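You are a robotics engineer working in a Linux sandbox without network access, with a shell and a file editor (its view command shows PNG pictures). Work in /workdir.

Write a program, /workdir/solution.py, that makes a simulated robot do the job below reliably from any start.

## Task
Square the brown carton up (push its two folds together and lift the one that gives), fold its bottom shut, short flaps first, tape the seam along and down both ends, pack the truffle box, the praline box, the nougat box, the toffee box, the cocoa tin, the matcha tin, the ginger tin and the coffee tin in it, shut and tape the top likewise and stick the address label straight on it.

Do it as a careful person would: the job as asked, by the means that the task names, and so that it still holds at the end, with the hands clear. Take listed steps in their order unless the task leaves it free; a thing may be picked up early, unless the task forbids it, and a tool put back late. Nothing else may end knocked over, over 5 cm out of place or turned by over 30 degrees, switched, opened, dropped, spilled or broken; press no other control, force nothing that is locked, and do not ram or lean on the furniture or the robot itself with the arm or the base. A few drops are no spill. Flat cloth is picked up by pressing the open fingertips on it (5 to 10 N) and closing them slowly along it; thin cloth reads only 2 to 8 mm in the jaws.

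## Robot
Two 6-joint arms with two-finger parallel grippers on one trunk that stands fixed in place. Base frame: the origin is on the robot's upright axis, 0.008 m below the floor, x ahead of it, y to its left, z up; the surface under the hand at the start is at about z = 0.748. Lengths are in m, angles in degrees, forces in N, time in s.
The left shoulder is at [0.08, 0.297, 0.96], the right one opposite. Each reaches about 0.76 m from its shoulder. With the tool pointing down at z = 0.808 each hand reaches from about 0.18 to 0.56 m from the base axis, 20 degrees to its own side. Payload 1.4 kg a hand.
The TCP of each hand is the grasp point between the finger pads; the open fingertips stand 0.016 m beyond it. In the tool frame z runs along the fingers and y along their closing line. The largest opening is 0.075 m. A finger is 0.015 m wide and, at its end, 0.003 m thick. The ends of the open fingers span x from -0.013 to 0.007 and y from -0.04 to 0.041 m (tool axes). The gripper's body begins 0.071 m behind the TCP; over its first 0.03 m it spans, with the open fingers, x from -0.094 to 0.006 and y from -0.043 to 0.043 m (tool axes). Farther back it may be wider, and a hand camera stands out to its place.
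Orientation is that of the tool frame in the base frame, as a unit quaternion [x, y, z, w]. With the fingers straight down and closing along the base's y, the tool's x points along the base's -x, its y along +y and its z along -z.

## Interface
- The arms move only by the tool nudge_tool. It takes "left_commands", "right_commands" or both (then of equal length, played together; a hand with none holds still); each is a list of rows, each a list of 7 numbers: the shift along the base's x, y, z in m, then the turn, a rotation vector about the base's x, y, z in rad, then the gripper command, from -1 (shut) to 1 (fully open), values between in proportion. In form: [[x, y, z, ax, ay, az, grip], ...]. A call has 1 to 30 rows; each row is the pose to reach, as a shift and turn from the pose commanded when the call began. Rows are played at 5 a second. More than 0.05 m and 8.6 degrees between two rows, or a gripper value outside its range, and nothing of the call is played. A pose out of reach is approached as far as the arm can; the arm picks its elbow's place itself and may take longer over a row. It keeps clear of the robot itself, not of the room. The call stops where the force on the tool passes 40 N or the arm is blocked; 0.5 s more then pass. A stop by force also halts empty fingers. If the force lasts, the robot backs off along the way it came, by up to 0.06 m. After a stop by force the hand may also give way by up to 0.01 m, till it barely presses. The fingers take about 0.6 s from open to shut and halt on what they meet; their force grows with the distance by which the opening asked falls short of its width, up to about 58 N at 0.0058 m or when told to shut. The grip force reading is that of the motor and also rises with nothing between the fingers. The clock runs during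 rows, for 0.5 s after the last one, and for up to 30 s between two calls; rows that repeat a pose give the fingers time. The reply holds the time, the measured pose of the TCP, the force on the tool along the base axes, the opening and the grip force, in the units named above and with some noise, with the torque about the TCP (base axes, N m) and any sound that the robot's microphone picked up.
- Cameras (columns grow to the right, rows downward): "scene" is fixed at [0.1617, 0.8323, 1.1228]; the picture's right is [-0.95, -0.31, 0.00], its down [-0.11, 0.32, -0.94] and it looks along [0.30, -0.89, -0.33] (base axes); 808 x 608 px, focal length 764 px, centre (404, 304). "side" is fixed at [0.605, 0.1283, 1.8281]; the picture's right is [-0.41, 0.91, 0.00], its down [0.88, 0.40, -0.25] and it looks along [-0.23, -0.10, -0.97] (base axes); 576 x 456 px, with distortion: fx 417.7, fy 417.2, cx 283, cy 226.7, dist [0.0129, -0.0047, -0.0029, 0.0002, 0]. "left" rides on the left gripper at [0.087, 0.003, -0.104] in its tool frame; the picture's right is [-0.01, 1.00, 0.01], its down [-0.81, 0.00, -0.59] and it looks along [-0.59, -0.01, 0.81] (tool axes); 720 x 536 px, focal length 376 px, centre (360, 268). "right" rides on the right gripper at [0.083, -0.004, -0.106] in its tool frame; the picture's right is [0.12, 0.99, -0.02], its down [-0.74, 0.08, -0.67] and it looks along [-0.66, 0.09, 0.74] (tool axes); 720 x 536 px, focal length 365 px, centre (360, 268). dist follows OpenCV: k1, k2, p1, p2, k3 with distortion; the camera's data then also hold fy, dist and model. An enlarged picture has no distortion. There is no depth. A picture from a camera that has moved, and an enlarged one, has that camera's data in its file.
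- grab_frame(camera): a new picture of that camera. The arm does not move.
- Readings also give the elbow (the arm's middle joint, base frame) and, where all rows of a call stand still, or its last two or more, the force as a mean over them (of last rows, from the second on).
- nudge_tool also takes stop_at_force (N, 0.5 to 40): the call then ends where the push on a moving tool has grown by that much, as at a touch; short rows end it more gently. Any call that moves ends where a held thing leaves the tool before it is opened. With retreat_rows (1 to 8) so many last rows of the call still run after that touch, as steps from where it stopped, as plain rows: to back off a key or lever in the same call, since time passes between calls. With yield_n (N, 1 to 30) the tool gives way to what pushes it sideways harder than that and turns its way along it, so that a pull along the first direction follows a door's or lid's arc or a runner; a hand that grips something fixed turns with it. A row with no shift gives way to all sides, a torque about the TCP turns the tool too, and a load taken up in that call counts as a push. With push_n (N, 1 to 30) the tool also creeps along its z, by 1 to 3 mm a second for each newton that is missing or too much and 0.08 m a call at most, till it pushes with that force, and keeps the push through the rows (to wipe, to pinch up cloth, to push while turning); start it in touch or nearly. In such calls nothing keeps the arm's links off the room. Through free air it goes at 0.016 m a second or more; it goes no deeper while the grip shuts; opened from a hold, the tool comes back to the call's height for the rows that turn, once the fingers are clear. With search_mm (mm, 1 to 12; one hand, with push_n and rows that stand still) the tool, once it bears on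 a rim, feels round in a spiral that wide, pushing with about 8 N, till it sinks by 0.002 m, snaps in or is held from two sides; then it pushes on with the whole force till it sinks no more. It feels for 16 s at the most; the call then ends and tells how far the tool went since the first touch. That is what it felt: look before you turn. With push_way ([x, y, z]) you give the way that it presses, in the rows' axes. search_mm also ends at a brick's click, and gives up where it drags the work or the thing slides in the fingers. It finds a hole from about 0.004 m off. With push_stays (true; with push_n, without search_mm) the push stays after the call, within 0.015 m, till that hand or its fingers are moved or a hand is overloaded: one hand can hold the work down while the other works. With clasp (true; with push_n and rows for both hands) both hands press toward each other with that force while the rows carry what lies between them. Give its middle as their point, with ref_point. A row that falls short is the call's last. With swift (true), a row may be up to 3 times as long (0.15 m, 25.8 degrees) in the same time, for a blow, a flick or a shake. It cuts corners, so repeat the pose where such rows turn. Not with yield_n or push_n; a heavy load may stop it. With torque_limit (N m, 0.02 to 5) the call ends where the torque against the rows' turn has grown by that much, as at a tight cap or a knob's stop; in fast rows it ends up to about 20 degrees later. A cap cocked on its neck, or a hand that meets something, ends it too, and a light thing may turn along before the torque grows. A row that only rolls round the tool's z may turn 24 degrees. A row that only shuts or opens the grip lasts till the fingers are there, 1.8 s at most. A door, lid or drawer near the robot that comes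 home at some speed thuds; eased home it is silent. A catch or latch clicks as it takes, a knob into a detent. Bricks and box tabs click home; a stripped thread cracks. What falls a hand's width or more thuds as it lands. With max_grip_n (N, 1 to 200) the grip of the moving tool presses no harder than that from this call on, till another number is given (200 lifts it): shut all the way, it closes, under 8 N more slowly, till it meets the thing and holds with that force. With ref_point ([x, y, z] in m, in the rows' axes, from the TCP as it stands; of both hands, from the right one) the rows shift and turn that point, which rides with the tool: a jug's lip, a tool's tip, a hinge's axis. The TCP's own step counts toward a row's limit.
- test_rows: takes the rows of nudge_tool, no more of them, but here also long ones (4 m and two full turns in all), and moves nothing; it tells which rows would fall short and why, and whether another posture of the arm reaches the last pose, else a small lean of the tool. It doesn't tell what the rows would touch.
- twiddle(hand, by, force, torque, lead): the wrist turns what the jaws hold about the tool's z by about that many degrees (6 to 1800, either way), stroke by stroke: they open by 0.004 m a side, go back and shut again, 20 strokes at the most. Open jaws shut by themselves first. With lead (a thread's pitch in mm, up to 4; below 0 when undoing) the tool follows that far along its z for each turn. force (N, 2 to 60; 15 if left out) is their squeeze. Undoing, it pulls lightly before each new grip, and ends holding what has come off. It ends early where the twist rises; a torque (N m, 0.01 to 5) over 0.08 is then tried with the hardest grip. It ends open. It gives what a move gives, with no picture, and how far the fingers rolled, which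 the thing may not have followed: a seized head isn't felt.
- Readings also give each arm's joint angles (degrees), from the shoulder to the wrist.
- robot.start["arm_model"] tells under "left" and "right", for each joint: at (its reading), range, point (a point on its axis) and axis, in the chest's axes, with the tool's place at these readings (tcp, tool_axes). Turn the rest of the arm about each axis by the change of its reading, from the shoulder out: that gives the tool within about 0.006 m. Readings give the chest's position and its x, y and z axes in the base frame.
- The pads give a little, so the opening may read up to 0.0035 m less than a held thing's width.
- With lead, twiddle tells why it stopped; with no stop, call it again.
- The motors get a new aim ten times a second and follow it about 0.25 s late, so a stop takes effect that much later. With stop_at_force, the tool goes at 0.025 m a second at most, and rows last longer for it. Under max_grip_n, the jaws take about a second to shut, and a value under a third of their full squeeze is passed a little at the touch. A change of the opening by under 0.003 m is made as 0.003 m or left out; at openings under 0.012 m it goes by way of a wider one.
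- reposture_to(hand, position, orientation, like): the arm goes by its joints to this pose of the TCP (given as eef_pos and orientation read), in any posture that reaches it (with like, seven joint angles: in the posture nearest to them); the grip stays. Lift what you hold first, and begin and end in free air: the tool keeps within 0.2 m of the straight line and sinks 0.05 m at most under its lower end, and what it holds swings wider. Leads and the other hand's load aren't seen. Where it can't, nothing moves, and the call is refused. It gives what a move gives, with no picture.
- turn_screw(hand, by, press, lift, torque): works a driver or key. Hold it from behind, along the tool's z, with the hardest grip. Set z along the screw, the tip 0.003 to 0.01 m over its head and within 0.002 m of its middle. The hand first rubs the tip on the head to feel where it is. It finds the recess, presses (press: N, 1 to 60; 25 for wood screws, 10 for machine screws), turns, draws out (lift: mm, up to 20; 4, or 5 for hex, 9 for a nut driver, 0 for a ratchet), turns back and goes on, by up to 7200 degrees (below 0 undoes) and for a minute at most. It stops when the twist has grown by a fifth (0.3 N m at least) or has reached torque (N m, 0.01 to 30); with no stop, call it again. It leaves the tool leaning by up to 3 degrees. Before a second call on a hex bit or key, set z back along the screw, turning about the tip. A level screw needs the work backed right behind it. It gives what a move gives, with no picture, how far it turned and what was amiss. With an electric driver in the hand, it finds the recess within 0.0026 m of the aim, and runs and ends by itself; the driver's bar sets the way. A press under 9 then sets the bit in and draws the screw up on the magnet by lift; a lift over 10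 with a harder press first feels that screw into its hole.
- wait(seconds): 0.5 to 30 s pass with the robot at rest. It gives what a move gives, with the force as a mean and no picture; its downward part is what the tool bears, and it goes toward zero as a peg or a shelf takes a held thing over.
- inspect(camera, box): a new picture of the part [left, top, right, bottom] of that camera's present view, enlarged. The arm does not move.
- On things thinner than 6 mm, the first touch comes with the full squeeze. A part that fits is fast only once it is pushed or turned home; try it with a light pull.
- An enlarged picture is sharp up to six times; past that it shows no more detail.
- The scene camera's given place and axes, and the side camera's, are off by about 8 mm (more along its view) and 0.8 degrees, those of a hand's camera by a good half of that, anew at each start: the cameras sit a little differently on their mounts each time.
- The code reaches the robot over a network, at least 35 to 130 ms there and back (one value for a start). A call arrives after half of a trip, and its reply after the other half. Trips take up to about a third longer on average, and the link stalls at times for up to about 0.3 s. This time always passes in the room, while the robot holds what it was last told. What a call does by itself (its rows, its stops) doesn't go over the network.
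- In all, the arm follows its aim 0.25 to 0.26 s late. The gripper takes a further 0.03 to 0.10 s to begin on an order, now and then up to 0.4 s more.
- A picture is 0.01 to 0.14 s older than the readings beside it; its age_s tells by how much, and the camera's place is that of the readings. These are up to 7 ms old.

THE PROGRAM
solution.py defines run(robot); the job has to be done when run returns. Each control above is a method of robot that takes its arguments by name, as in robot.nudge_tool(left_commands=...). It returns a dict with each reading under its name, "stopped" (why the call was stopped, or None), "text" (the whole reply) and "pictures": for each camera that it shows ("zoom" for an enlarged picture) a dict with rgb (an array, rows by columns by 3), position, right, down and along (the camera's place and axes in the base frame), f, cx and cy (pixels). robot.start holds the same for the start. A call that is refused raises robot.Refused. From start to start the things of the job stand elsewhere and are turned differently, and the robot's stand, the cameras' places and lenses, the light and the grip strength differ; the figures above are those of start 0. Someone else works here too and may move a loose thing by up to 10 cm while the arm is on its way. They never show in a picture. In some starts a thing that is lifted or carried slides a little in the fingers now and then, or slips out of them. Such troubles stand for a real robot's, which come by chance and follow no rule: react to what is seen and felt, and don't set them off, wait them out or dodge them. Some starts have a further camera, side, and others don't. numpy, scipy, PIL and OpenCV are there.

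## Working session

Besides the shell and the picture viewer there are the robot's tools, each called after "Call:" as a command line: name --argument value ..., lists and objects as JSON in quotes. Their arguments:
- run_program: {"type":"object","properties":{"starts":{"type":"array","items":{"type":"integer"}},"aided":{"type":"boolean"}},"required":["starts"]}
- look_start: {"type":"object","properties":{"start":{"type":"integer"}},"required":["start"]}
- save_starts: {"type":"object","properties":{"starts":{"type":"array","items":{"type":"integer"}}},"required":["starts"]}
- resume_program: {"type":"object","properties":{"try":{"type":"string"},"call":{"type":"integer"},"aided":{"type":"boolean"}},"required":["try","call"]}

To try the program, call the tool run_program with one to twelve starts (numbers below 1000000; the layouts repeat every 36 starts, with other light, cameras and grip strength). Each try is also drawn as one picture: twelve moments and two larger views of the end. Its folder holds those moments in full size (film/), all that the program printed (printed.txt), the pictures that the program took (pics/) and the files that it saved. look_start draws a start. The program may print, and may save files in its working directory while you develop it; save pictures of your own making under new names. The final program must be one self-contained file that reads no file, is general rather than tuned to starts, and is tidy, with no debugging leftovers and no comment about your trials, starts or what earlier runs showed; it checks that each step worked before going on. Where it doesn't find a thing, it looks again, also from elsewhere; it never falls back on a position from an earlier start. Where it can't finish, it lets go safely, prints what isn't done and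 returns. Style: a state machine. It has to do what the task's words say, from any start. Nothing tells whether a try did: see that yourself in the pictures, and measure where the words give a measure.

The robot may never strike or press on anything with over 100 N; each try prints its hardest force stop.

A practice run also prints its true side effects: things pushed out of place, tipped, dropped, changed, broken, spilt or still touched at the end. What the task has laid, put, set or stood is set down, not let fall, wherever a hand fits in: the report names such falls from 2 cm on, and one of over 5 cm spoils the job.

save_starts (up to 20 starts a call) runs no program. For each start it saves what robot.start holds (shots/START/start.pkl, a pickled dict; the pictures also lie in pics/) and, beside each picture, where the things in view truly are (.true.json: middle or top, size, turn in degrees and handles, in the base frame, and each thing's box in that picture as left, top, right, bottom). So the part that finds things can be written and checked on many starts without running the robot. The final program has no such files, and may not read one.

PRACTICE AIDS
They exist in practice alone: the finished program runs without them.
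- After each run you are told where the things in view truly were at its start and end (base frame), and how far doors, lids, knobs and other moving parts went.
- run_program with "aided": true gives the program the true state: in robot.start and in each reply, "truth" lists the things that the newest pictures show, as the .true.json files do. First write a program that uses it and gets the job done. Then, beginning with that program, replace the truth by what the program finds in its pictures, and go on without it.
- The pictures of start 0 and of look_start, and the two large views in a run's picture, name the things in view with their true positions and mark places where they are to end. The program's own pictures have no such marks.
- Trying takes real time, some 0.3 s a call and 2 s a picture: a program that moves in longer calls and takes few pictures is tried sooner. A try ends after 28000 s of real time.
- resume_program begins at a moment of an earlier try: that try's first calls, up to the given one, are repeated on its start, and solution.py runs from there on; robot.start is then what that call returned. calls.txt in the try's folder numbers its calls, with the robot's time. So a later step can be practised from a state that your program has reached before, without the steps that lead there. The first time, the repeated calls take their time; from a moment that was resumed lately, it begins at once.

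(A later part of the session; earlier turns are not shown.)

Call:
run_program --starts '[23,59,635,743,779,815,851,887,708]' --aided true

```text
start 23: the program ran to its end; ended at 2737 s after 1487 calls; force stops 0; side effects: none; picture: runs/138_start23/film.png
truly, at the start (base frame, m): brown carton middle [0.325, -0.17, 0.741], turned -127.0 degrees; truffle box middle [0.712, 0.026, 0.757], turned 81.0 degrees; brown carton inside top [0.289, -0.143, 0.823], turned -127.0 degrees; praline box middle [0.51, -0.202, 0.757], turned 93.0 degrees; nougat box middle [0.625, 0.035, 0.757], turned 25.0 degrees; toffee box middle [0.46, 0.103, 0.757], turned -140.0 degrees; cocoa tin middle [0.524, 0.174, 0.758], turned -158.0 degrees; matcha tin middle [0.589, -0.178, 0.758], turned -147.0 degrees; ginger tin middle [0.507, -0.068, 0.758], turned 133.0 degrees; coffee tin middle [0.421, 0.164, 0.758], turned -91.0 degrees; address label middle [0.033, -0.586, 0.814], turned -128.0 degrees; brown carton back top flap middle [0.303, -0.352, 0.75], turned to 0.0 degrees (shut 90.0, open 0.0); brown carton back wall middle [0.23, -0.298, 0.75], turned to 178.0 degrees (shut 90.0, open 0.0); brown carton front top flap middle [0.399, -0.224, 0.741], turned to 0.0 degrees (shut 90.0, open 0.0); brown carton left top flap middle [0.416, -0.193, 0.748], turned to 0.0 degrees (shut 90.0, open 0.0); brown carton back bottom flap middle [0.157, -0.244, 0.75], turned to 0.0 degrees (shut 90.0, open 0.0)
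truly, at the end (base frame, m): brown carton middle [0.553, -0.088, 0.792], turned -88.0 degrees; truffle box middle [0.413, -0.069, 0.764], turned -88.0 degrees; brown carton inside top [0.471, -0.091, 0.747], turned -88.0 degrees; praline box middle [0.416, -0.119, 0.763], turned 2.0 degrees; nougat box middle [0.526, -0.066, 0.763], turned 93.0 degrees; toffee box middle [0.529, -0.116, 0.763], turned -87.0 degrees; cocoa tin middle [0.476, -0.117, 0.763], turned 118.0 degrees; matcha tin middle [0.434, -0.097, 0.799], turned -86.0 degrees; ginger tin middle [0.475, -0.068, 0.764], turned -131.0 degrees; coffee tin middle [0.516, -0.09, 0.799], turned 165.0 degrees; address label middle [0.433, -0.093, 0.844], turned 0.0 degrees; red tape gun middle [0.12, -0.47, 0.768], turned -23.0 degrees; carton leaflet middle [0.571, -0.47, 0.872], turned -128.0 degrees; brown carton right wall middle [0.476, -0.211, 0.792], turned to 87.7 degrees (shut 90.0, open 0.0); brown carton right top flap middle [0.473, -0.171, 0.832], turned to 99.6 degrees (shut 90.0, open 0.0); label feeder middle [0.058, -0.606, 0.777], turned -128.0 degrees
truly, parts that move: brown carton back top flap turns from 90 (shut) to 0 (open) degrees: 0 at the start, -1 to 90.5 on the way, 90.4 at the end; brown carton back wall turns from 90 (shut) to 0 (open) degrees: 178 at the start, 84.4 to 178 on the way, 92.3 at the end; brown carton front top flap turns from 90 (shut) to 0 (open) degrees: 0 at the start, -13.7 to 90.3 on the way, 90.2 at the end; brown carton left top flap turns from 90 (shut) to 0 (open) degrees: 0 at the start, -0.2 to 161.1 on the way, 91.4 at the end; brown carton back bottom flap turns from 90 (shut) to 0 (open) degrees: 0 at the start, -17.5 to 90.4 on the way, 90 at the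 end; brown carton left wall turns from 90 (shut) to 0 (open) degrees: 2 at the start, 2 to 128.7 on the way, 87.7 at the end; brown carton left bottom flap turns from 90 (shut) to 0 (open) degrees: 0 at the start, -0.2 to 153.3 on the way, 89.7 at the end; brown carton front bottom flap turns from 90 (shut) to 0 (open) degrees: 0 at the start, -0.2 to 90.3 on the way, 90 at the end
done 7 {('prepare', 0, 0): 5, ('tape', 2, 0): 1, ('return_gun', 7, 8): 1} 1487

start 59: the program ran to its end; ended at 2811 s after 1602 calls; force stops 0; side effects: none; picture: runs/138_start59/film.png
truly, at the start (base frame, m): brown carton middle [0.325, -0.17, 0.741], turned -127.0 degrees; truffle box middle [0.712, 0.026, 0.757], turned 81.0 degrees; brown carton inside top [0.289, -0.143, 0.823], turned -127.0 degrees; praline box middle [0.51, -0.202, 0.757], turned 93.0 degrees; nougat box middle [0.625, 0.035, 0.757], turned 25.0 degrees; toffee box middle [0.46, 0.103, 0.757], turned -140.0 degrees; cocoa tin middle [0.524, 0.174, 0.758], turned -158.0 degrees; matcha tin middle [0.589, -0.178, 0.758], turned -147.0 degrees; ginger tin middle [0.507, -0.068, 0.758], turned 133.0 degrees; coffee tin middle [0.421, 0.164, 0.758], turned -91.0 degrees; address label middle [0.033, -0.586, 0.814], turned -128.0 degrees; brown carton front top flap middle [0.399, -0.224, 0.741], turned to 0.0 degrees (shut 90.0, open 0.0); brown carton back top flap middle [0.303, -0.352, 0.75], turned to 0.0 degrees (shut 90.0, open 0.0); brown carton left top flap middle [0.416, -0.193, 0.748], turned to 0.0 degrees (shut 90.0, open 0.0); brown carton back wall middle [0.23, -0.298, 0.75], turned to 178.0 degrees (shut 90.0, open 0.0); brown carton left wall middle [0.346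, -0.141, 0.748], turned to 2.0 degrees (shut 90.0, open 0.0)
truly, at the end (base frame, m): brown carton middle [0.628, -0.1, 0.792], turned -59.0 degrees; truffle box middle [0.619, -0.134, 0.763], turned 32.0 degrees; brown carton inside top [0.558, -0.143, 0.747], turned -59.0 degrees; praline box middle [0.521, -0.188, 0.763], turned 32.0 degrees; nougat box middle [0.583, -0.088, 0.764], turned 44.0 degrees; toffee box middle [0.487, -0.135, 0.764], turned -59.0 degrees; cocoa tin middle [0.571, -0.158, 0.763], turned 153.0 degrees; matcha tin middle [0.519, -0.159, 0.8], turned -30.0 degrees; ginger tin middle [0.598, -0.125, 0.799], turned -47.0 degrees; coffee tin middle [0.535, -0.111, 0.765], turned 34.0 degrees; address label middle [0.033, -0.586, 0.814], turned -128.0 degrees; brown carton back top flap middle [0.513, -0.173, 0.872], turned to 42.5 degrees (shut 90.0, open 0.0); brown carton left top flap middle [0.52, -0.078, 0.842], turned to 85.3 degrees (shut 90.0, open 0.0); brown carton left wall middle [0.498, -0.044, 0.792], turned to 88.9 degrees (shut 90.0, open 0.0); brown carton front top flap middle [0.623, -0.103, 0.883], turned to 7.5 degrees (shut 90.0, open 0.0); brown carton back wall middle [0.489, -0.187, 0.792], turned to 91.1 degrees (shut 90.0, open 0.0)
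truly, parts that move: brown carton front top flap turns from 90 (shut) to 0 (open) degrees: 0 at the start, -11.8 to 24.3 on the way, 7.5 at the end; brown carton back top flap turns from 90 (shut) to 0 (open) degrees: 0 at the start, -1.7 to 88.2 on the way, 42.5 at the end; brown carton left top flap turns from 90 (shut) to 0 (open) degrees: 0 at the start, -1.4 to 132 on the way, 85.3 at the end; brown carton back wall turns from 90 (shut) to 0 (open) degrees: 178 at the start, 85.3 to 178 on the way, 91.1 at the end; brown carton left wall turns from 90 (shut) to 0 (open) degrees: 2 at the start, 2 to 125.6 on the way, 88.9 at the end; brown carton left bottom flap turns from 90 (shut) to 0 (open) degrees: 0 at the start, 0 to 155.2 on the way, 89.7 at the end; brown carton front bottom flap turns from 90 (shut) to 0 (open) degrees: 0 at the start, -0.3 to 90.3 on the way, 90 at the end; brown carton back bottom flap turns from 90 (shut) to 0 (open) degrees: 0 at the start, -14.1 to 90.3 on the way, 90.1 at the end
done 4 {('prepare', 0, 0): 1, ('gather', 3, 0): 4, ('pack', 3, 2): 4} 1602

start 635: the program ran to its end; ended at 2658 s after 1537 calls; force stops 0; side effects: none; picture: runs/138_start635/film.png
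truly, at the start (base frame, m): brown carton middle [0.325, -0.17, 0.741], turned -127.0 degrees; truffle box middle [0.712, 0.026, 0.757], turned 81.0 degrees; brown carton inside top [0.289, -0.143, 0.823], turned -127.0 degrees; praline box middle [0.51, -0.202, 0.757], turned 93.0 degrees; nougat box middle [0.625, 0.035, 0.757], turned 25.0 degrees; toffee box middle [0.46, 0.103, 0.757], turned -140.0 degrees; cocoa tin middle [0.524, 0.174, 0.758], turned -158.0 degrees; matcha tin middle [0.589, -0.178, 0.758], turned -147.0 degrees; ginger tin middle [0.507, -0.068, 0.758], turned 133.0 degrees; coffee tin middle [0.421, 0.164, 0.758], turned -91.0 degrees; address label middle [0.033, -0.586, 0.814], turned -128.0 degrees; brown carton back top flap middle [0.303, -0.352, 0.75], turned to 0.0 degrees (shut 90.0, open 0.0); brown carton back wall middle [0.23, -0.298, 0.75], turned to 178.0 degrees (shut 90.0, open 0.0); brown carton front top flap middle [0.399, -0.224, 0.741], turned to 0.0 degrees (shut 90.0, open 0.0); brown carton left top flap middle [0.416, -0.193, 0.748], turned to 0.0 degrees (shut 90.0, open 0.0); brown carton back bottom flap middle [0.157, -0.244, 0.75], turned to 0.0 degrees (shut 90.0, open 0.0)
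truly, at the end (base frame, m): brown carton middle [0.257, 0.02, 0.792], turned 60.0 degrees; truffle box middle [0.366, -0.066, 0.763], turned -32.0 degrees; brown carton inside top [0.328, -0.021, 0.747], turned 60.0 degrees; praline box middle [0.504, -0.023, 0.757], turned 138.0 degrees; nougat box middle [0.397, -0.003, 0.764], turned 78.0 degrees; toffee box middle [0.303, 0.047, 0.764], turned -34.0 degrees; cocoa tin middle [0.398, -0.762, 0.758], turned 104.0 degrees; matcha tin middle [0.294, -0.763, 0.758], turned 144.0 degrees; ginger tin middle [0.585, 0.237, 0.758], turned 121.0 degrees; coffee tin middle [0.483, 0.25, 0.758], turned -98.0 degrees; address label middle [0.033, -0.586, 0.814], turned -128.0 degrees; brown carton left top flap middle [0.272, -0.12, 0.879], turned to -0.6 degrees (shut 90.0, open 0.0); brown carton right wall middle [0.388, 0.083, 0.792], turned to 87.6 degrees (shut 90.0, open 0.0); brown carton right top flap middle [0.388, 0.083, 0.879], turned to 0.3 degrees (shut 90.0, open 0.0); brown carton back top flap middle [0.403, -0.056, 0.883], turned to -1.0 degrees (shut 90.0, open 0.0); brown carton front top flap middle [0.258, 0.019, 0.883], turned to 1.2 degrees (shut 90.0, open 0.0)
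truly, parts that move: brown carton back top flap turns from 90 (shut) to 0 (open) degrees: 0 at the start, -15.6 to 2 on the way, -1 at the end; brown carton back wall turns from 90 (shut) to 0 (open) degrees: 178 at the start, 86.9 to 178 on the way, 92.4 at the end; brown carton front top flap turns from 90 (shut) to 0 (open) degrees: 0 at the start, 0 to 1.3 on the way, 1.2 at the end; brown carton left top flap turns from 90 (shut) to 0 (open) degrees: 0 at the start, -0.7 to 0 on the way, -0.6 at the end; brown carton back bottom flap turns from 90 (shut) to 0 (open) degrees: 0 at the start, -14 to 90.3 on the way, 90.1 at the end; brown carton left wall turns from 90 (shut) to 0 (open) degrees: 2 at the start, 2 to 135 on the way, 87.6 at the end; brown carton left bottom flap turns from 90 (shut) to 0 (open) degrees: 0 at the start, 0 to 160.2 on the way, 89.9 at the end; brown carton front bottom flap turns from 90 (shut) to 0 (open) degrees: 0 at the start, 0 to 90.4 on the way, 90.2 at the end
done 3 {('square', 0, 0): 4, ('stand', 0, 0): 4, ('tape', 2, 0): 1, ('gather', 3, 0): 2, ('pack', 3, 3): 6} 1537

start 743: the program ran to its end; ended at 2302 s after 1288 calls; force stops 1, the hardest at 41 N; side effects: none; picture: runs/138_start743/film.png
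truly, at the start (base frame, m): brown carton middle [0.325, -0.17, 0.741], turned -127.0 degrees; truffle box middle [0.712, 0.026, 0.757], turned 81.0 degrees; brown carton inside top [0.289, -0.143, 0.823], turned -127.0 degrees; praline box middle [0.51, -0.202, 0.757], turned 93.0 degrees; nougat box middle [0.625, 0.035, 0.757], turned 25.0 degrees; toffee box middle [0.46, 0.103, 0.757], turned -140.0 degrees; cocoa tin middle [0.524, 0.174, 0.758], turned -158.0 degrees; matcha tin middle [0.589, -0.178, 0.758], turned -147.0 degrees; ginger tin middle [0.507, -0.068, 0.758], turned 133.0 degrees; coffee tin middle [0.421, 0.164, 0.758], turned -91.0 degrees; address label middle [0.033, -0.586, 0.814], turned -128.0 degrees; brown carton front top flap middle [0.399, -0.224, 0.741], turned to 0.0 degrees (shut 90.0, open 0.0); brown carton back top flap middle [0.303, -0.352, 0.75], turned to 0.0 degrees (shut 90.0, open 0.0); brown carton left top flap middle [0.416, -0.193, 0.748], turned to 0.0 degrees (shut 90.0, open 0.0); brown carton back wall middle [0.23, -0.298, 0.75], turned to 178.0 degrees (shut 90.0, open 0.0); brown carton left wall middle [0.346, -0.141, 0.748], turned to 2.0 degrees (shut 90.0, open 0.0)
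truly, at the end (base frame, m): brown carton middle [0.271, -0.124, 0.792], turned 107.0 degrees; truffle box middle [0.409, -0.101, 0.763], turned -72.0 degrees; brown carton inside top [0.35, -0.1, 0.747], turned 107.0 degrees; praline box middle [0.313, -0.134, 0.763], turned 19.0 degrees; nougat box middle [0.298, -0.086, 0.763], turned -161.0 degrees; toffee box middle [0.394, -0.053, 0.763], turned 18.0 degrees; cocoa tin middle [0.366, -0.121, 0.764], turned 131.0 degrees; matcha tin middle [0.313, -0.114, 0.799], turned -59.0 degrees; ginger tin middle [0.391, -0.086, 0.799], turned -64.0 degrees; coffee tin middle [0.35, -0.071, 0.764], turned 36.0 degrees; address label middle [0.306, -0.113, 0.844], turned 17.0 degrees; red tape gun middle [0.115, -0.469, 0.768], turned -22.0 degrees; carton leaflet middle [0.571, -0.47, 0.872], turned -128.0 degrees; brown carton left wall middle [0.383, -0.209, 0.792], turned to 87.6 degrees (shut 90.0, open 0.0); brown carton left top flap middle [0.37, -0.171, 0.831], turned to 100.7 degrees (shut 90.0, open 0.0); brown carton front top flap middle [0.31, -0.112, 0.842], turned to 90.4 degrees (shut 90.0, open 0.0)
truly, parts that move: brown carton front top flap turns from 90 (shut) to 0 (open) degrees: 0 at the start, -0.9 to 90.6 on the way, 90.4 at the end; brown carton back top flap turns from 90 (shut) to 0 (open) degrees: 0 at the start, -13.3 to 90.4 on the way, 90.3 at the end; brown carton left top flap turns from 90 (shut) to 0 (open) degrees: 0 at the start, -2.2 to 172 on the way, 100.7 at the end; brown carton back wall turns from 90 (shut) to 0 (open) degrees: 178 at the start, 85.9 to 178 on the way, 92.4 at the end; brown carton left wall turns from 90 (shut) to 0 (open) degrees: 2 at the start, 2 to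 135 on the way, 87.6 at the end; brown carton left bottom flap turns from 90 (shut) to 0 (open) degrees: 0 at the start, -0.1 to 163.9 on the way, 89.7 at the end; brown carton front bottom flap turns from 90 (shut) to 0 (open) degrees: 0 at the start, -1.5 to 90.4 on the way, 90 at the end; brown carton right top flap turns from 90 (shut) to 0 (open) degrees: -0 at the start, -0.1 to 165.5 on the way, 96 at the end
done 7 {('survey', 0, 0): 1, ('gather', 3, 0): 1, ('pack', 3, 3): 1} 1288

start 779: the program ran to its end; ended at 2170 s after 1233 calls; force stops 0; side effects: none; picture: runs/138_start779/film.png
truly, at the start (base frame, m): brown carton middle [0.325, -0.17, 0.741], turned -127.0 degrees; truffle box middle [0.712, 0.026, 0.757], turned 81.0 degrees; brown carton inside top [0.289, -0.143, 0.823], turned -127.0 degrees; praline box middle [0.51, -0.202, 0.757], turned 93.0 degrees; nougat box middle [0.625, 0.035, 0.757], turned 25.0 degrees; toffee box middle [0.46, 0.103, 0.757], turned -140.0 degrees; cocoa tin middle [0.524, 0.174, 0.758], turned -158.0 degrees; matcha tin middle [0.589, -0.178, 0.758], turned -147.0 degrees; ginger tin middle [0.507, -0.068, 0.758], turned 133.0 degrees; coffee tin middle [0.421, 0.164, 0.758], turned -91.0 degrees; address label middle [0.033, -0.586, 0.814], turned -128.0 degrees; brown carton back top flap middle [0.303, -0.352, 0.75], turned to 0.0 degrees (shut 90.0, open 0.0); brown carton back wall middle [0.23, -0.298, 0.75], turned to 178.0 degrees (shut 90.0, open 0.0); brown carton front top flap middle [0.399, -0.224, 0.741], turned to 0.0 degrees (shut 90.0, open 0.0); brown carton left top flap middle [0.416, -0.193, 0.748], turned to 0.0 degrees (shut 90.0, open 0.0); brown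 carton back bottom flap middle [0.157, -0.244, 0.75], turned to 0.0 degrees (shut 90.0, open 0.0)
truly, at the end (base frame, m): brown carton middle [0.549, -0.092, 0.792], turned -88.0 degrees; truffle box middle [0.524, -0.12, 0.763], turned -87.0 degrees; brown carton inside top [0.468, -0.095, 0.747], turned -88.0 degrees; praline box middle [0.411, -0.115, 0.762], turned 92.0 degrees; nougat box middle [0.522, -0.069, 0.763], turned 93.0 degrees; toffee box middle [0.417, -0.065, 0.764], turned -83.0 degrees; cocoa tin middle [0.468, -0.119, 0.763], turned 112.0 degrees; matcha tin middle [0.427, -0.09, 0.8], turned -76.0 degrees; ginger tin middle [0.507, -0.095, 0.8], turned -2.0 degrees; coffee tin middle [0.475, -0.07, 0.764], turned -14.0 degrees; address label middle [0.421, -0.095, 0.844], turned 3.0 degrees; red tape gun middle [0.121, -0.47, 0.768], turned -24.0 degrees; carton leaflet middle [0.571, -0.47, 0.872], turned -128.0 degrees; brown carton right wall middle [0.472, -0.215, 0.792], turned to 87.6 degrees (shut 90.0, open 0.0); brown carton right top flap middle [0.469, -0.175, 0.832], turned to 98.9 degrees (shut 90.0, open 0.0); label feeder middle [0.058, -0.606, 0.777], turned -128.0 degrees
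truly, parts that move: brown carton back top flap turns from 90 (shut) to 0 (open) degrees: 0 at the start, -0.4 to 90.4 on the way, 90.2 at the end; brown carton back wall turns from 90 (shut) to 0 (open) degrees: 178 at the start, 86.8 to 178 on the way, 92.4 at the end; brown carton front top flap turns from 90 (shut) to 0 (open) degrees: 0 at the start, -12.1 to 90.3 on the way, 90.2 at the end; brown carton left top flap turns from 90 (shut) to 0 (open) degrees: 0 at the start, -0.9 to 133 on the way, 90 at the end; brown carton back bottom flap turns from 90 (shut) to 0 (open) degrees: 0 at the start, -15.5 to 90.3 on the way, 90 at the end; brown carton left wall turns from 90 (shut) to 0 (open) degrees: 2 at the start, 2 to 127.5 on the way, 87.6 at the end; brown carton left bottom flap turns from 90 (shut) to 0 (open) degrees: 0 at the start, 0 to 151.6 on the way, 89.7 at the end; brown carton front bottom flap turns from 90 (shut) to 0 (open) degrees: 0 at the start, -0.4 to 90.3 on the way, 90 at the end
done 7 {('gather', 3, 0): 1, ('label', 6, 8): 1} 1233

start 815: the program ran to its end; ended at 888 s after 424 calls; force stops 0; side effects: none; picture: runs/138_start815/film.png
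truly, at the start (base frame, m): brown carton middle [0.325, -0.17, 0.741], turned -127.0 degrees; truffle box middle [0.712, 0.026, 0.757], turned 81.0 degrees; brown carton inside top [0.289, -0.143, 0.823], turned -127.0 degrees; praline box middle [0.51, -0.202, 0.757], turned 93.0 degrees; nougat box middle [0.625, 0.035, 0.757], turned 25.0 degrees; toffee box middle [0.46, 0.103, 0.757], turned -140.0 degrees; cocoa tin middle [0.524, 0.174, 0.758], turned -158.0 degrees; matcha tin middle [0.589, -0.178, 0.758], turned -147.0 degrees; ginger tin middle [0.507, -0.068, 0.758], turned 133.0 degrees; coffee tin middle [0.421, 0.164, 0.758], turned -91.0 degrees; address label middle [0.033, -0.586, 0.814], turned -128.0 degrees; brown carton front top flap middle [0.399, -0.224, 0.741], turned to 0.0 degrees (shut 90.0, open 0.0); brown carton back top flap middle [0.303, -0.352, 0.75], turned to 0.0 degrees (shut 90.0, open 0.0); brown carton left top flap middle [0.416, -0.193, 0.748], turned to 0.0 degrees (shut 90.0, open 0.0); brown carton back wall middle [0.23, -0.298, 0.75], turned to 178.0 degrees (shut 90.0, open 0.0); brown carton left wall middle [0.346, -0.141, 0.748], turned to 2.0 degrees (shut 90.0, open 0.0)
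truly, at the end (base frame, m): brown carton middle [0.398, 0.161, 0.741], turned -92.0 degrees; truffle box middle [0.712, 0.026, 0.757], turned 81.0 degrees; brown carton inside top [0.353, 0.162, 0.823], turned -92.0 degrees; praline box middle [0.362, -0.681, 0.757], turned 36.0 degrees; nougat box middle [0.257, -0.82, 0.757], turned -71.0 degrees; toffee box middle [0.57, 0.252, 0.757], turned -81.0 degrees; cocoa tin middle [0.685, 0.176, 0.758], turned -68.0 degrees; matcha tin middle [0.256, -0.649, 0.758], turned 151.0 degrees; ginger tin middle [0.256, -0.01, 0.758], turned -124.0 degrees; coffee tin middle [0.691, 0.098, 0.758], turned -25.0 degrees; address label middle [0.033, -0.586, 0.814], turned -128.0 degrees; brown carton back top flap middle [0.488, 0.106, 0.896], turned to -0.5 degrees (shut 90.0, open 0.0); brown carton back wall middle [0.396, 0.109, 0.896], turned to 109.0 degrees (shut 90.0, open 0.0); brown carton right top flap middle [0.481, 0.016, 0.818], turned to 0.0 degrees (shut 90.0, open 0.0); brown carton back bottom flap middle [0.305, 0.112, 0.896], turned to -0.4 degrees (shut 90.0, open 0.0); brown carton right wall middle [0.394, 0.018, 0.818], turned to 71.0 degrees (shut 90.0, open 0.0)
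truly, parts that move: brown carton front top flap turns from 90 (shut) to 0 (open) degrees: 0 at the start, 0 to 0.7 on the way, 0.7 at the end; brown carton back top flap turns from 90 (shut) to 0 (open) degrees: 0 at the start, -0.5 to 0.6 on the way, -0.5 at the end; brown carton left top flap turns from 90 (shut) to 0 (open) degrees: 0 at the start, 0 to 0.2 on the way, 0.2 at the end; brown carton back wall turns from 90 (shut) to 0 (open) degrees: 178 at the start, 106.7 to 178 on the way, 109 at the end; brown carton left wall turns from 90 (shut) to 0 (open) degrees: 2 at the start, 2 to 130.4 on the way, 71 at the end; brown carton left bottom flap turns from 90 (shut) to 0 (open) degrees: 0 at the start, 0 to 0.1 on the way, 0.1 at the end; brown carton front bottom flap turns from 90 (shut) to 0 (open) degrees: 0 at the start, 0 to 0.6 on the way, 0.5 at the end; brown carton back bottom flap turns from 90 (shut) to 0 (open) degrees: 0 at the start, -0.5 to 1.3 on the way, -0.4 at the end
done 0 {('stand', 0, 0): 6, ('square', 0, 0): 1} 424

start 851: the program ran to its end; ended at 2679 s after 1603 calls; force stops 2, the hardest at 64 N; side effects: none; picture: runs/138_start851/film.png
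truly, at the start (base frame, m): brown carton middle [0.325, -0.17, 0.741], turned -127.0 degrees; truffle box middle [0.712, 0.026, 0.757], turned 81.0 degrees; brown carton inside top [0.289, -0.143, 0.823], turned -127.0 degrees; praline box middle [0.51, -0.202, 0.757], turned 93.0 degrees; nougat box middle [0.625, 0.035, 0.757], turned 25.0 degrees; toffee box middle [0.46, 0.103, 0.757], turned -140.0 degrees; cocoa tin middle [0.524, 0.174, 0.758], turned -158.0 degrees; matcha tin middle [0.589, -0.178, 0.758], turned -147.0 degrees; ginger tin middle [0.507, -0.068, 0.758], turned 133.0 degrees; coffee tin middle [0.421, 0.164, 0.758], turned -91.0 degrees; address label middle [0.033, -0.586, 0.814], turned -128.0 degrees; brown carton front top flap middle [0.399, -0.224, 0.741], turned to 0.0 degrees (shut 90.0, open 0.0); brown carton back top flap middle [0.303, -0.352, 0.75], turned to 0.0 degrees (shut 90.0, open 0.0); brown carton left top flap middle [0.416, -0.193, 0.748], turned to 0.0 degrees (shut 90.0, open 0.0); brown carton back wall middle [0.23, -0.298, 0.75], turned to 178.0 degrees (shut 90.0, open 0.0); brown carton left wall middle [0.346, -0.141, 0.748], turned to 2.0 degrees (shut 90.0, open 0.0)
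truly, at the end (base frame, m): brown carton middle [0.495, -0.147, 0.792], turned -84.0 degrees; truffle box middle [0.472, -0.175, 0.763], turned 6.0 degrees; brown carton inside top [0.413, -0.155, 0.747], turned -84.0 degrees; praline box middle [0.36, -0.175, 0.762], turned 95.0 degrees; nougat box middle [0.464, -0.123, 0.763], turned 97.0 degrees; toffee box middle [0.352, -0.118, 0.764], turned 6.0 degrees; cocoa tin middle [0.42, -0.178, 0.763], turned 120.0 degrees; matcha tin middle [0.372, -0.154, 0.8], turned -43.0 degrees; ginger tin middle [0.452, -0.156, 0.799], turned 127.0 degrees; coffee tin middle [0.407, -0.129, 0.764], turned 1.0 degrees; address label middle [0.374, -0.162, 0.844], turned 5.0 degrees; red tape gun middle [0.198, -0.539, 0.768], turned -24.0 degrees; label feeder middle [0.058, -0.606, 0.777], turned -128.0 degrees; brown carton left top flap middle [0.407, -0.081, 0.838], turned to 89.9 degrees (shut 90.0, open 0.0); brown carton left wall middle [0.402, -0.04, 0.792], turned to 89.1 degrees (shut 90.0, open 0.0); brown carton front top flap middle [0.454, -0.151, 0.842], turned to 90.2 degrees (shut 90.0, open 0.0)
truly, parts that move: brown carton front top flap turns from 90 (shut) to 0 (open) degrees: 0 at the start, -13.1 to 90.3 on the way, 90.2 at the end; brown carton back top flap turns from 90 (shut) to 0 (open) degrees: 0 at the start, -1.1 to 90.3 on the way, 90.2 at the end; brown carton left top flap turns from 90 (shut) to 0 (open) degrees: 0 at the start, -0.7 to 133 on the way, 89.9 at the end; brown carton back wall turns from 90 (shut) to 0 (open) degrees: 178 at the start, 85.4 to 178 on the way, 90.9 at the end; brown carton left wall turns from 90 (shut) to 0 (open) degrees: 2 at the start, 2 to 124.5 on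 the way, 89.1 at the end; brown carton left bottom flap turns from 90 (shut) to 0 (open) degrees: 0 at the start, 0 to 156.2 on the way, 89.7 at the end; brown carton front bottom flap turns from 90 (shut) to 0 (open) degrees: 0 at the start, -0.1 to 90.3 on the way, 90 at the end; brown carton back bottom flap turns from 90 (shut) to 0 (open) degrees: 0 at the start, -15.3 to 90.4 on the way, 90 at the end
done 7 {('gather', 3, 0): 1, ('pack', 3, 3): 1, ('pack', 3, 7): 1, ('return_gun', 7, 8): 4} 1603

start 887: the program ran to its end; ended at 2074 s after 1159 calls; force stops 0; side effects: none; picture: runs/138_start887/film.png
truly, at the start (base frame, m): brown carton middle [0.325, -0.17, 0.741], turned -127.0 degrees; truffle box middle [0.712, 0.026, 0.757], turned 81.0 degrees; brown carton inside top [0.289, -0.143, 0.823], turned -127.0 degrees; praline box middle [0.51, -0.202, 0.757], turned 93.0 degrees; nougat box middle [0.625, 0.035, 0.757], turned 25.0 degrees; toffee box middle [0.46, 0.103, 0.757], turned -140.0 degrees; cocoa tin middle [0.524, 0.174, 0.758], turned -158.0 degrees; matcha tin middle [0.589, -0.178, 0.758], turned -147.0 degrees; ginger tin middle [0.507, -0.068, 0.758], turned 133.0 degrees; coffee tin middle [0.421, 0.164, 0.758], turned -91.0 degrees; address label middle [0.033, -0.586, 0.814], turned -128.0 degrees; brown carton front top flap middle [0.399, -0.224, 0.741], turned to 0.0 degrees (shut 90.0, open 0.0); brown carton back top flap middle [0.303, -0.352, 0.75], turned to 0.0 degrees (shut 90.0, open 0.0); brown carton left top flap middle [0.416, -0.193, 0.748], turned to 0.0 degrees (shut 90.0, open 0.0); brown carton left wall middle [0.346, -0.141, 0.748], turned to 2.0 degrees (shut 90.0, open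 0.0); brown carton back wall middle [0.23, -0.298, 0.75], turned to 178.0 degrees (shut 90.0, open 0.0)
truly, at the end (base frame, m): brown carton middle [0.55, -0.094, 0.792], turned -87.0 degrees; truffle box middle [0.526, -0.122, 0.763], turned 3.0 degrees; brown carton inside top [0.468, -0.098, 0.747], turned -87.0 degrees; praline box middle [0.415, -0.118, 0.763], turned 4.0 degrees; nougat box middle [0.52, -0.072, 0.763], turned 94.0 degrees; toffee box middle [0.409, -0.059, 0.764], turned 3.0 degrees; cocoa tin middle [0.474, -0.12, 0.763], turned 121.0 degrees; matcha tin middle [0.426, -0.095, 0.8], turned -108.0 degrees; ginger tin middle [0.51, -0.098, 0.799], turned 122.0 degrees; coffee tin middle [0.462, -0.07, 0.764], turned 5.0 degrees; address label middle [0.422, -0.102, 0.844], turned 3.0 degrees; red tape gun middle [0.119, -0.468, 0.768], turned -22.0 degrees; carton leaflet middle [0.571, -0.47, 0.872], turned -128.0 degrees; brown carton right wall middle [0.474, -0.216, 0.792], turned to 89.2 degrees (shut 90.0, open 0.0); brown carton right top flap middle [0.472, -0.175, 0.832], turned to 99.2 degrees (shut 90.0, open 0.0); label feeder middle [0.058, -0.606, 0.777], turned -128.0 degrees
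truly, parts that move: brown carton front top flap turns from 90 (shut) to 0 (open) degrees: 0 at the start, -21.2 to 90.3 on the way, 90.2 at the end; brown carton back top flap turns from 90 (shut) to 0 (open) degrees: 0 at the start, -0.9 to 90.3 on the way, 90.2 at the end; brown carton left top flap turns from 90 (shut) to 0 (open) degrees: 0 at the start, -0.3 to 133.1 on the way, 89.9 at the end; brown carton left wall turns from 90 (shut) to 0 (open) degrees: 2 at the start, 2 to 129.5 on the way, 89.2 at the end; brown carton back wall turns from 90 (shut) to 0 (open) degrees: 178 at the start, 87.1 to 178 on the way, 90.8 at the end; brown carton left bottom flap turns from 90 (shut) to 0 (open) degrees: 0 at the start, 0 to 155.2 on the way, 89.7 at the end; brown carton front bottom flap turns from 90 (shut) to 0 (open) degrees: 0 at the start, -0.2 to 90.4 on the way, 90 at the end; brown carton back bottom flap turns from 90 (shut) to 0 (open) degrees: 0 at the start, -15.7 to 90.4 on the way, 90 at the end
done 7 {} 1159

start 708: the program ran to its end; ended at 1583 s after 953 calls; force stops 0; side effects: none; picture: runs/138_start708/film.png
truly, at the start (base frame, m): truffle box middle [0.463, 0.389, 0.749], turned -94.0 degrees; brown carton inside top [0.378, -0.087, 0.814], turned -75.0 degrees; praline box middle [0.681, -0.093, 0.749], turned 97.0 degrees; nougat box middle [0.47, 0.148, 0.749], turned 78.0 degrees; toffee box middle [0.592, 0.35, 0.749], turned -115.0 degrees; cocoa tin middle [0.679, 0.21, 0.749], turned 123.0 degrees; matcha tin middle [0.431, 0.28, 0.749], turned 174.0 degrees; ginger tin middle [0.595, 0.132, 0.749], turned 145.0 degrees; coffee tin middle [0.401, 0.159, 0.749], turned 60.0 degrees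; address label middle [0.43, -0.578, 0.806], turned -118.0 degrees; brown carton left bottom flap middle [0.328, -0.064, 0.739], turned to 0.0 degrees (shut 90.0, open 0.0); brown carton front bottom flap middle [0.333, -0.099, 0.732], turned to 0.0 degrees (shut 90.0, open 0.0); brown carton left wall middle [0.412, -0.042, 0.739], turned to 2.0 degrees (shut 90.0, open 0.0); brown carton back bottom flap middle [0.374, -0.254, 0.742], turned to 0.0 degrees (shut 90.0, open 0.0); brown carton back wall middle [0.463, -0.23, 0.742], turned to 178.0 degrees (shut 90.0, open 0.0); brown carton right bottom flap middle [0.387, -0.287, 0.735], turned to -0.0 degrees (shut 90.0, open 0.0)
truly, at the end (base frame, m): brown carton middle [0.544, -0.048, 0.783], turned -44.0 degrees; truffle box middle [0.545, -0.085, 0.755], turned -134.0 degrees; brown carton inside top [0.487, -0.107, 0.738], turned -44.0 degrees; praline box middle [0.51, -0.05, 0.755], turned -134.0 degrees; nougat box middle [0.472, -0.161, 0.754], turned -41.0 degrees; toffee box middle [0.431, -0.132, 0.755], turned -44.0 degrees; cocoa tin middle [0.463, -0.145, 0.791], turned -118.0 degrees; matcha tin middle [0.517, -0.078, 0.791], turned 107.0 degrees; ginger tin middle [0.473, -0.092, 0.755], turned -81.0 degrees; coffee tin middle [0.515, -0.122, 0.755], turned 18.0 degrees; address label middle [0.461, -0.141, 0.836], turned 47.0 degrees; red tape gun middle [0.434, -0.414, 0.76], turned -26.0 degrees; label feeder middle [0.459, -0.593, 0.768], turned -118.0 degrees; brown carton back wall middle [0.434, -0.17, 0.783], turned to 92.4 degrees (shut 90.0, open 0.0); brown carton back top flap middle [0.463, -0.141, 0.834], turned to 90.2 degrees (shut 90.0, open 0.0); brown carton right top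 flap middle [0.543, -0.164, 0.828], turned to 92.7 degrees (shut 90.0, open 0.0)
truly, parts that move: brown carton left bottom flap turns from 90 (shut) to 0 (open) degrees: 0 at the start, 0 to 151.9 on the way, 89.7 at the end; brown carton front bottom flap turns from 90 (shut) to 0 (open) degrees: 0 at the start, 0 to 90.3 on the way, 90 at the end; brown carton left wall turns from 90 (shut) to 0 (open) degrees: 2 at the start, 2 to 127.6 on the way, 87.6 at the end; brown carton back bottom flap turns from 90 (shut) to 0 (open) degrees: 0 at the start, -10.9 to 90.3 on the way, 90 at the end; brown carton back wall turns from 90 (shut) to 0 (open) degrees: 178 at the start, 86.2 to 178 on the way, 92.4 at the end; brown carton right bottom flap turns from 90 (shut) to 0 (open) degrees: -0 at the start, -0.3 to 156.8 on the way, 89.8 at the end; brown carton back top flap turns from 90 (shut) to 0 (open) degrees: 0 at the start, -1 to 90.3 on the way, 90.2 at the end; brown carton right top flap turns from 90 (shut) to 0 (open) degrees: -0 at the start, -0.8 to 160.4 on the way, 92.7 at the end
done 7 {} 953
```

```bash
cd /workdir; cat /tmp/dry_all.txt | cut -c1-220 | tail -60; ls runs | tail -20; wc -l src/*
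```

```text
136_start640
136_start641
136_start642
136_start643
136_start644
136_start645
136_start646
136_start647
136_start672
136_start673
137_start743
138_start23
138_start59
138_start635
138_start708
138_start743
138_start779
138_start815
138_start851
138_start887
   315 src/1_core.py
   289 src/2_rig.py
   311 src/3_see.py
   197 src/4_things.py
    89 src/5_carton.py
   383 src/6_plans.py
   290 src/7_cell.py
   433 src/8_moving.py
   530 src/90_work.py
   326 src/91_job.py
     6 src/mk.sh
  3169 totalcat: /tmp/dry_all.txt: No such file or directory
```

```bash
cd /workdir; ps aux | grep -i python | head; ls /tmp | head -30; cat dev/dr.sh; cat dev/lg.sh; ls dev/keep; diff -r src dev/keep/src_136
```

```text
agent    12052  0.0  0.0   4320  2780 ?        S    20:17   0:00 grep -i python
045_start0.pkl
045_start6.pkl
6_keep.py
L.pkl
a.py
bash_jobs.1000
bash_tool_4dd6d54a-1ffd-49a1-b80f-fdce6b06af7e
d1.txt
d2.txt
dr.out
dry23.txt
dry_before.txt
e.py
g.png
g1.png
g2.png
grid_left.png
grid_right.png
grid_scene.png
grid_side.png
h.png
hook.py
last_q.py
line_io_timeout_responses
o.pkl
o1.txt
o2.txt
obs.pkl
p.prof
q.py
#!/bin/bash
cd /workdir/dev; a=(); b=(); i=0; for n in ${@:-1 2 4 7 9 10 11 13 14 15 16 17}; do if ((i++%2)); then a+=($n); else b+=($n); fi; done
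: > /tmp/d1.txt; ([ ${#a[@]} -gt 0 ] && timeout 550 python3 dry.py ${a[@]} > /tmp/d1.txt 2>&1 &  timeout 550 python3 dry.py ${b[@]} > /tmp/d2.txt 2>&1; wait); cat /tmp/d1.txt /tmp/d2.txt | sed -E 's/ [a-z_]*:(1.0|0.[6-9])(\/[0-9]s)?//g; s/0\././g' | cut -c1-420
#!/bin/sh
# lg.sh run [starts]: anomalies in the logs
r=$1; shift
for d in $(if [ $# -gt 0 ]; then for s in $@; do echo /workdir/runs/${r}_start$s; done; else ls -d /workdir/runs/${r}_start*; fi); do echo "--- ${d##*/}"; python3 - $d/log.txt <<'PY'
import sys,re
L=open(sys.argv[1]).read().split('\n')
for i,l in enumerate(L):
    if not l or l.startswith(('=','gauge','  places','Not done')) or re.search(r"None \[('heard: (snap|rip)',? ?)+\]",l): continue
    if 'crease' in l and 'held thing left' in l: continue
    m=re.search(r' off \((-?\d+),(-?\d+)\) (-?\d+)',l)
    if m and max(abs(int(k)) for k in m.groups())<8: continue
    m=re.search(r'see (\S+) \((-?\d+),(-?\d+),\d+\) y(-?\d+) .. c(\d+).*T\((-?\d+),(-?\d+),\d+\) y(-?\d+) t-?\d+ c(\d+)',l)
    if m:
        s,x,y,a,c,X,Y,A,C=map(float,m.groups())
        if s>1.1 and (l.endswith('?') or max(abs(x-X),abs(y-Y))<7 and abs(a-A)<3 and abs(c-C)<5): continue
    n='' if l[0]==' ' else next((re.search(r'#\d+',k).group()+' ' for k in L[i:] if k.startswith('=')),'')
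    print(n+l.strip().replace('; the commanded pose is now the measured one','')[:170])
PY
done
solution_136.py
src_136
diff -r src/2_rig.py dev/keep/src_136/2_rig.py
121c121
<         self.robot, self.heard = robot, []
---
>         self.robot, self.heard, self.time = robot, [], 0
132a133
>         self.time = reply.get('time', self.time)
diff -r src/4_things.py dev/keep/src_136/4_things.py
6,7c6,7
<     """The table top, with its frame at the near left corner, and the wall behind it."""
<     WIDTH, DEPTH = 1.275, .715
---
>     """The table top, with its frame at the near left corner."""
>     WIDTH = 1.275
26,28d25
< 
<     def wall(self):
<         return Block(self.pose @ Pose((self.DEPTH + .2, -self.WIDTH / 2, 0)), (.2, self.WIDTH, 1.5))
diff -r src/7_cell.py dev/keep/src_136/7_cell.py
49c49
<         return [block for thing in (self.table, self.feeder, self.card) if thing.pose for block in thing.blocks()] + [self.table.wall()]
---
>         return [block for thing in (self.table, self.feeder, self.card) if thing.pose for block in thing.blocks()]
diff -r src/91_job.py dev/keep/src_136/91_job.py
9a10
>     PATIENCE = 2600
247c248
<         elif merit > .3 * self.care(2):
---
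>         elif merit > .3:
303,304c304,305
<         """Do one state. One that fails is taken up again; one that keeps failing leads to the way out."""
<         state, stage = self.state, self.stage
---
>         """Do one state. One that fails is taken up again; one that keeps failing, or a job that drags on, leads to the way out."""
>         state, stage, late = self.state, self.stage, self.time > self.PATIENCE
307a309
>             check(not late or state in (*self.WAY_OUT, 'draw_back'), 'the job has taken too long')
314c316
<             if self.failures[stage] > 8:
---
>             if late or self.failures[stage] > 8:
```

```bash
cd /workdir; dev/lg.sh 138 815 | grep -v "bare 0\|slip (\| see \|held thing left" | cut -c1-250 | head -70
```

```text
--- 138_start815
not found label feeder
not found tape gun
#49 label feeder off (-8,4) -1
not found tape gun
not found tape gun
not found tape gun
not found tape gun
#149 nougat box off (10,-2) -1
#260 CONF 0.44 (425,-7,78) y-100 LY c69 f0/1/-0/-1 | T(393,59,18) y-87 t0 c10 f-0/0/0/0
#260 stand: the carton has shifted
#272 tape gun off (-14,-4) -0
#282 MOVED coffee tin by (-5,14,-1)
#297 square: the folds did not give
#314 MOVED coffee tin by (3,21,-0)
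#314 coffee tin off (5,-8) 0
#356 stand: the hands cannot get at the toffee box
#373 stand: the hands cannot get at the toffee box
#390 stand: the hands cannot get at the toffee box
#407 stand: the hands cannot get at the toffee box
#424 stand: the hands cannot get at the toffee box
```

```bash
cd /workdir; for s in 635 59 851; do dev/lg.sh 138 $s | grep -v "bare 0\|slip (\| see \|held thing left\|not found" | cut -c1-200 | head -70; done
```

```text
--- 138_start635
#44 truffle box off (-1,-5) -8
#178 CONF 0.64 (265,-234,6) y-127 LY c2 f0/-1/1/-0 | T(266,-235,7) y-127 t0 c2 f0/0/0/0
#178 square: the carton has shifted
#195 MOVED cocoa tin by (-59,15,-0)
#205 CONF 0.66 (266,-234,6) y-127 LY c2 f0/1/1/-1 | T(266,-235,7) y-127 t0 c2 f0/0/0/0
#205 square: the carton has shifted
#237 CONF 0.67 (266,-234,6) y-127 LY c2 f0/2/1/-1 | T(266,-235,7) y-127 t0 c2 f0/0/0/0
#237 square: the carton has shifted
#265 CONF 0.68 (265,-234,7) y-127 LY c2 f-0/1/2/-2 | T(266,-235,7) y-127 t0 c2 f0/0/0/0
#265 square: the carton has shifted
#334 CONF 0.68 (357,-122,71) y-91 LY c59 f-1/1/1/-1 | T(357,-115,75) y-91 t0 c62 f0/0/0/0?
#334 stand: the carton has shifted
#356 CONF 0.65 (355,-86,80) y-91 LY c73 f0/3/2/-1 | T(356,-89,81) y-91 t0 c73 f0/0/0/0?
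#356 stand: the carton has shifted
#386 CONF 0.65 (354,-78,80) y-91 LY c73 f-0/2/3/-1 | T(356,-81,81) y-91 t0 c73 f0/0/0/0?
#386 stand: the carton has shifted
#416 CONF 0.66 (356,-74,80) y-91 LY c73 f1/0/3/-1 | T(356,-75,81) y-91 t0 c73 f0/0/0/0?
#416 stand: the carton has shifted
#673 CONF 0.33 (439,-165,130) y-44 UP c88 f90/90/91/91 | T(440,-163,132) y-43 t90 c88 f94/90/90/90?
#673 tape: the carton has shifted
#697 MOVED nougat box by (8,17,-1)
#794 gather: the truffle box was not where it had been
#841 gather: the truffle box is not to be found
#865 truffle box off (-8,-2) -2
#1452 pack: there is no headway
#1469 pack: there is no headway
#1486 pack: there is no headway
#1503 pack: there is no headway
#1520 pack: there is no headway
#1537 pack: there is no headway
--- 138_start59
#89 ginger tin off (2,-8) 0
#103 nougat box off (-3,-10) -3
#107 prepare: the nougat box slipped from the jaws
#385 tape gun off (-9,1) -0
#455 gather: the nougat box was not where it had been
#472 MOVED coffee tin by (-10,0,-0)
#518 truffle box off (29,64) -1
#518 gather: the truffle box is not to be found
#535 MOVED ginger tin by (-10,-1,-1)
#565 truffle box off (29,64) -1
#565 gather: the truffle box is not to be found
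#611 truffle box off (29,64) -1
#611 gather: the truffle box is not to be found
#777 truffle box off (29,64) -1
#777 pack: the truffle box is not to be found
#801 pack: the truffle box was not where it had been
#821 truffle box off (10,-3) -0
#821 pack: the right hand does not reach [ 0.669 -0.043  0.784]
#842 truffle box off (10,-3) -0
#860 pack: the truffle box has shifted
#1045 matcha tin off (-8,-10) 0
--- 138_start851
#52 label feeder off (-10,2) -1
#118 tape gun off (-8,3) -2
!! 125 take_gun.grasp stopped in row 7 (right hand): the force on the tool passed its limit at 40 N (the readings are from after the stop) ['stopped in row 7 (right hand)
#388 tape gun off (-10,-3) -0
#494 gather: the truffle box is not to be found
#511 MOVED truffle box by (14,-11,0)
#511 MOVED cocoa tin by (-10,1,-0)
#696 praline box off (-8,-10) -1
#727 pack: the praline box has shifted
#849 matcha tin off (-12,-17) 0
#875 pack: the matcha tin was not where it had been
!! 1195 fold_long.bend stopped in row 3 (left hand): the force on the tool passed its limit at 64 N (the readings are from after the stop) ['stopped in row 3 (left hand):
#1403 tape gun off (-10,-3) -0
#1485 label feeder off (-10,-1) -2
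#1537 tape gun off (-11,-7) 1
#1537 tape gun off (-11,-7) 1
#1537 return_gun: the tape gun was not where it had been
#1547 tape gun off (-27,-2) -1
#1547 return_gun: the tape gun has shifted
#1563 tape gun off (-13,-4) 0
#1563 tape gun off (-13,-4) 0
#1563 return_gun: the tape gun was not where it had been
#1579 tape gun off (-13,-6) 1
#1579 tape gun off (-13,-6) 1
#1579 return_gun: the tape gun was not where it had been
#1590 tape gun off (-24,-4) 1
```

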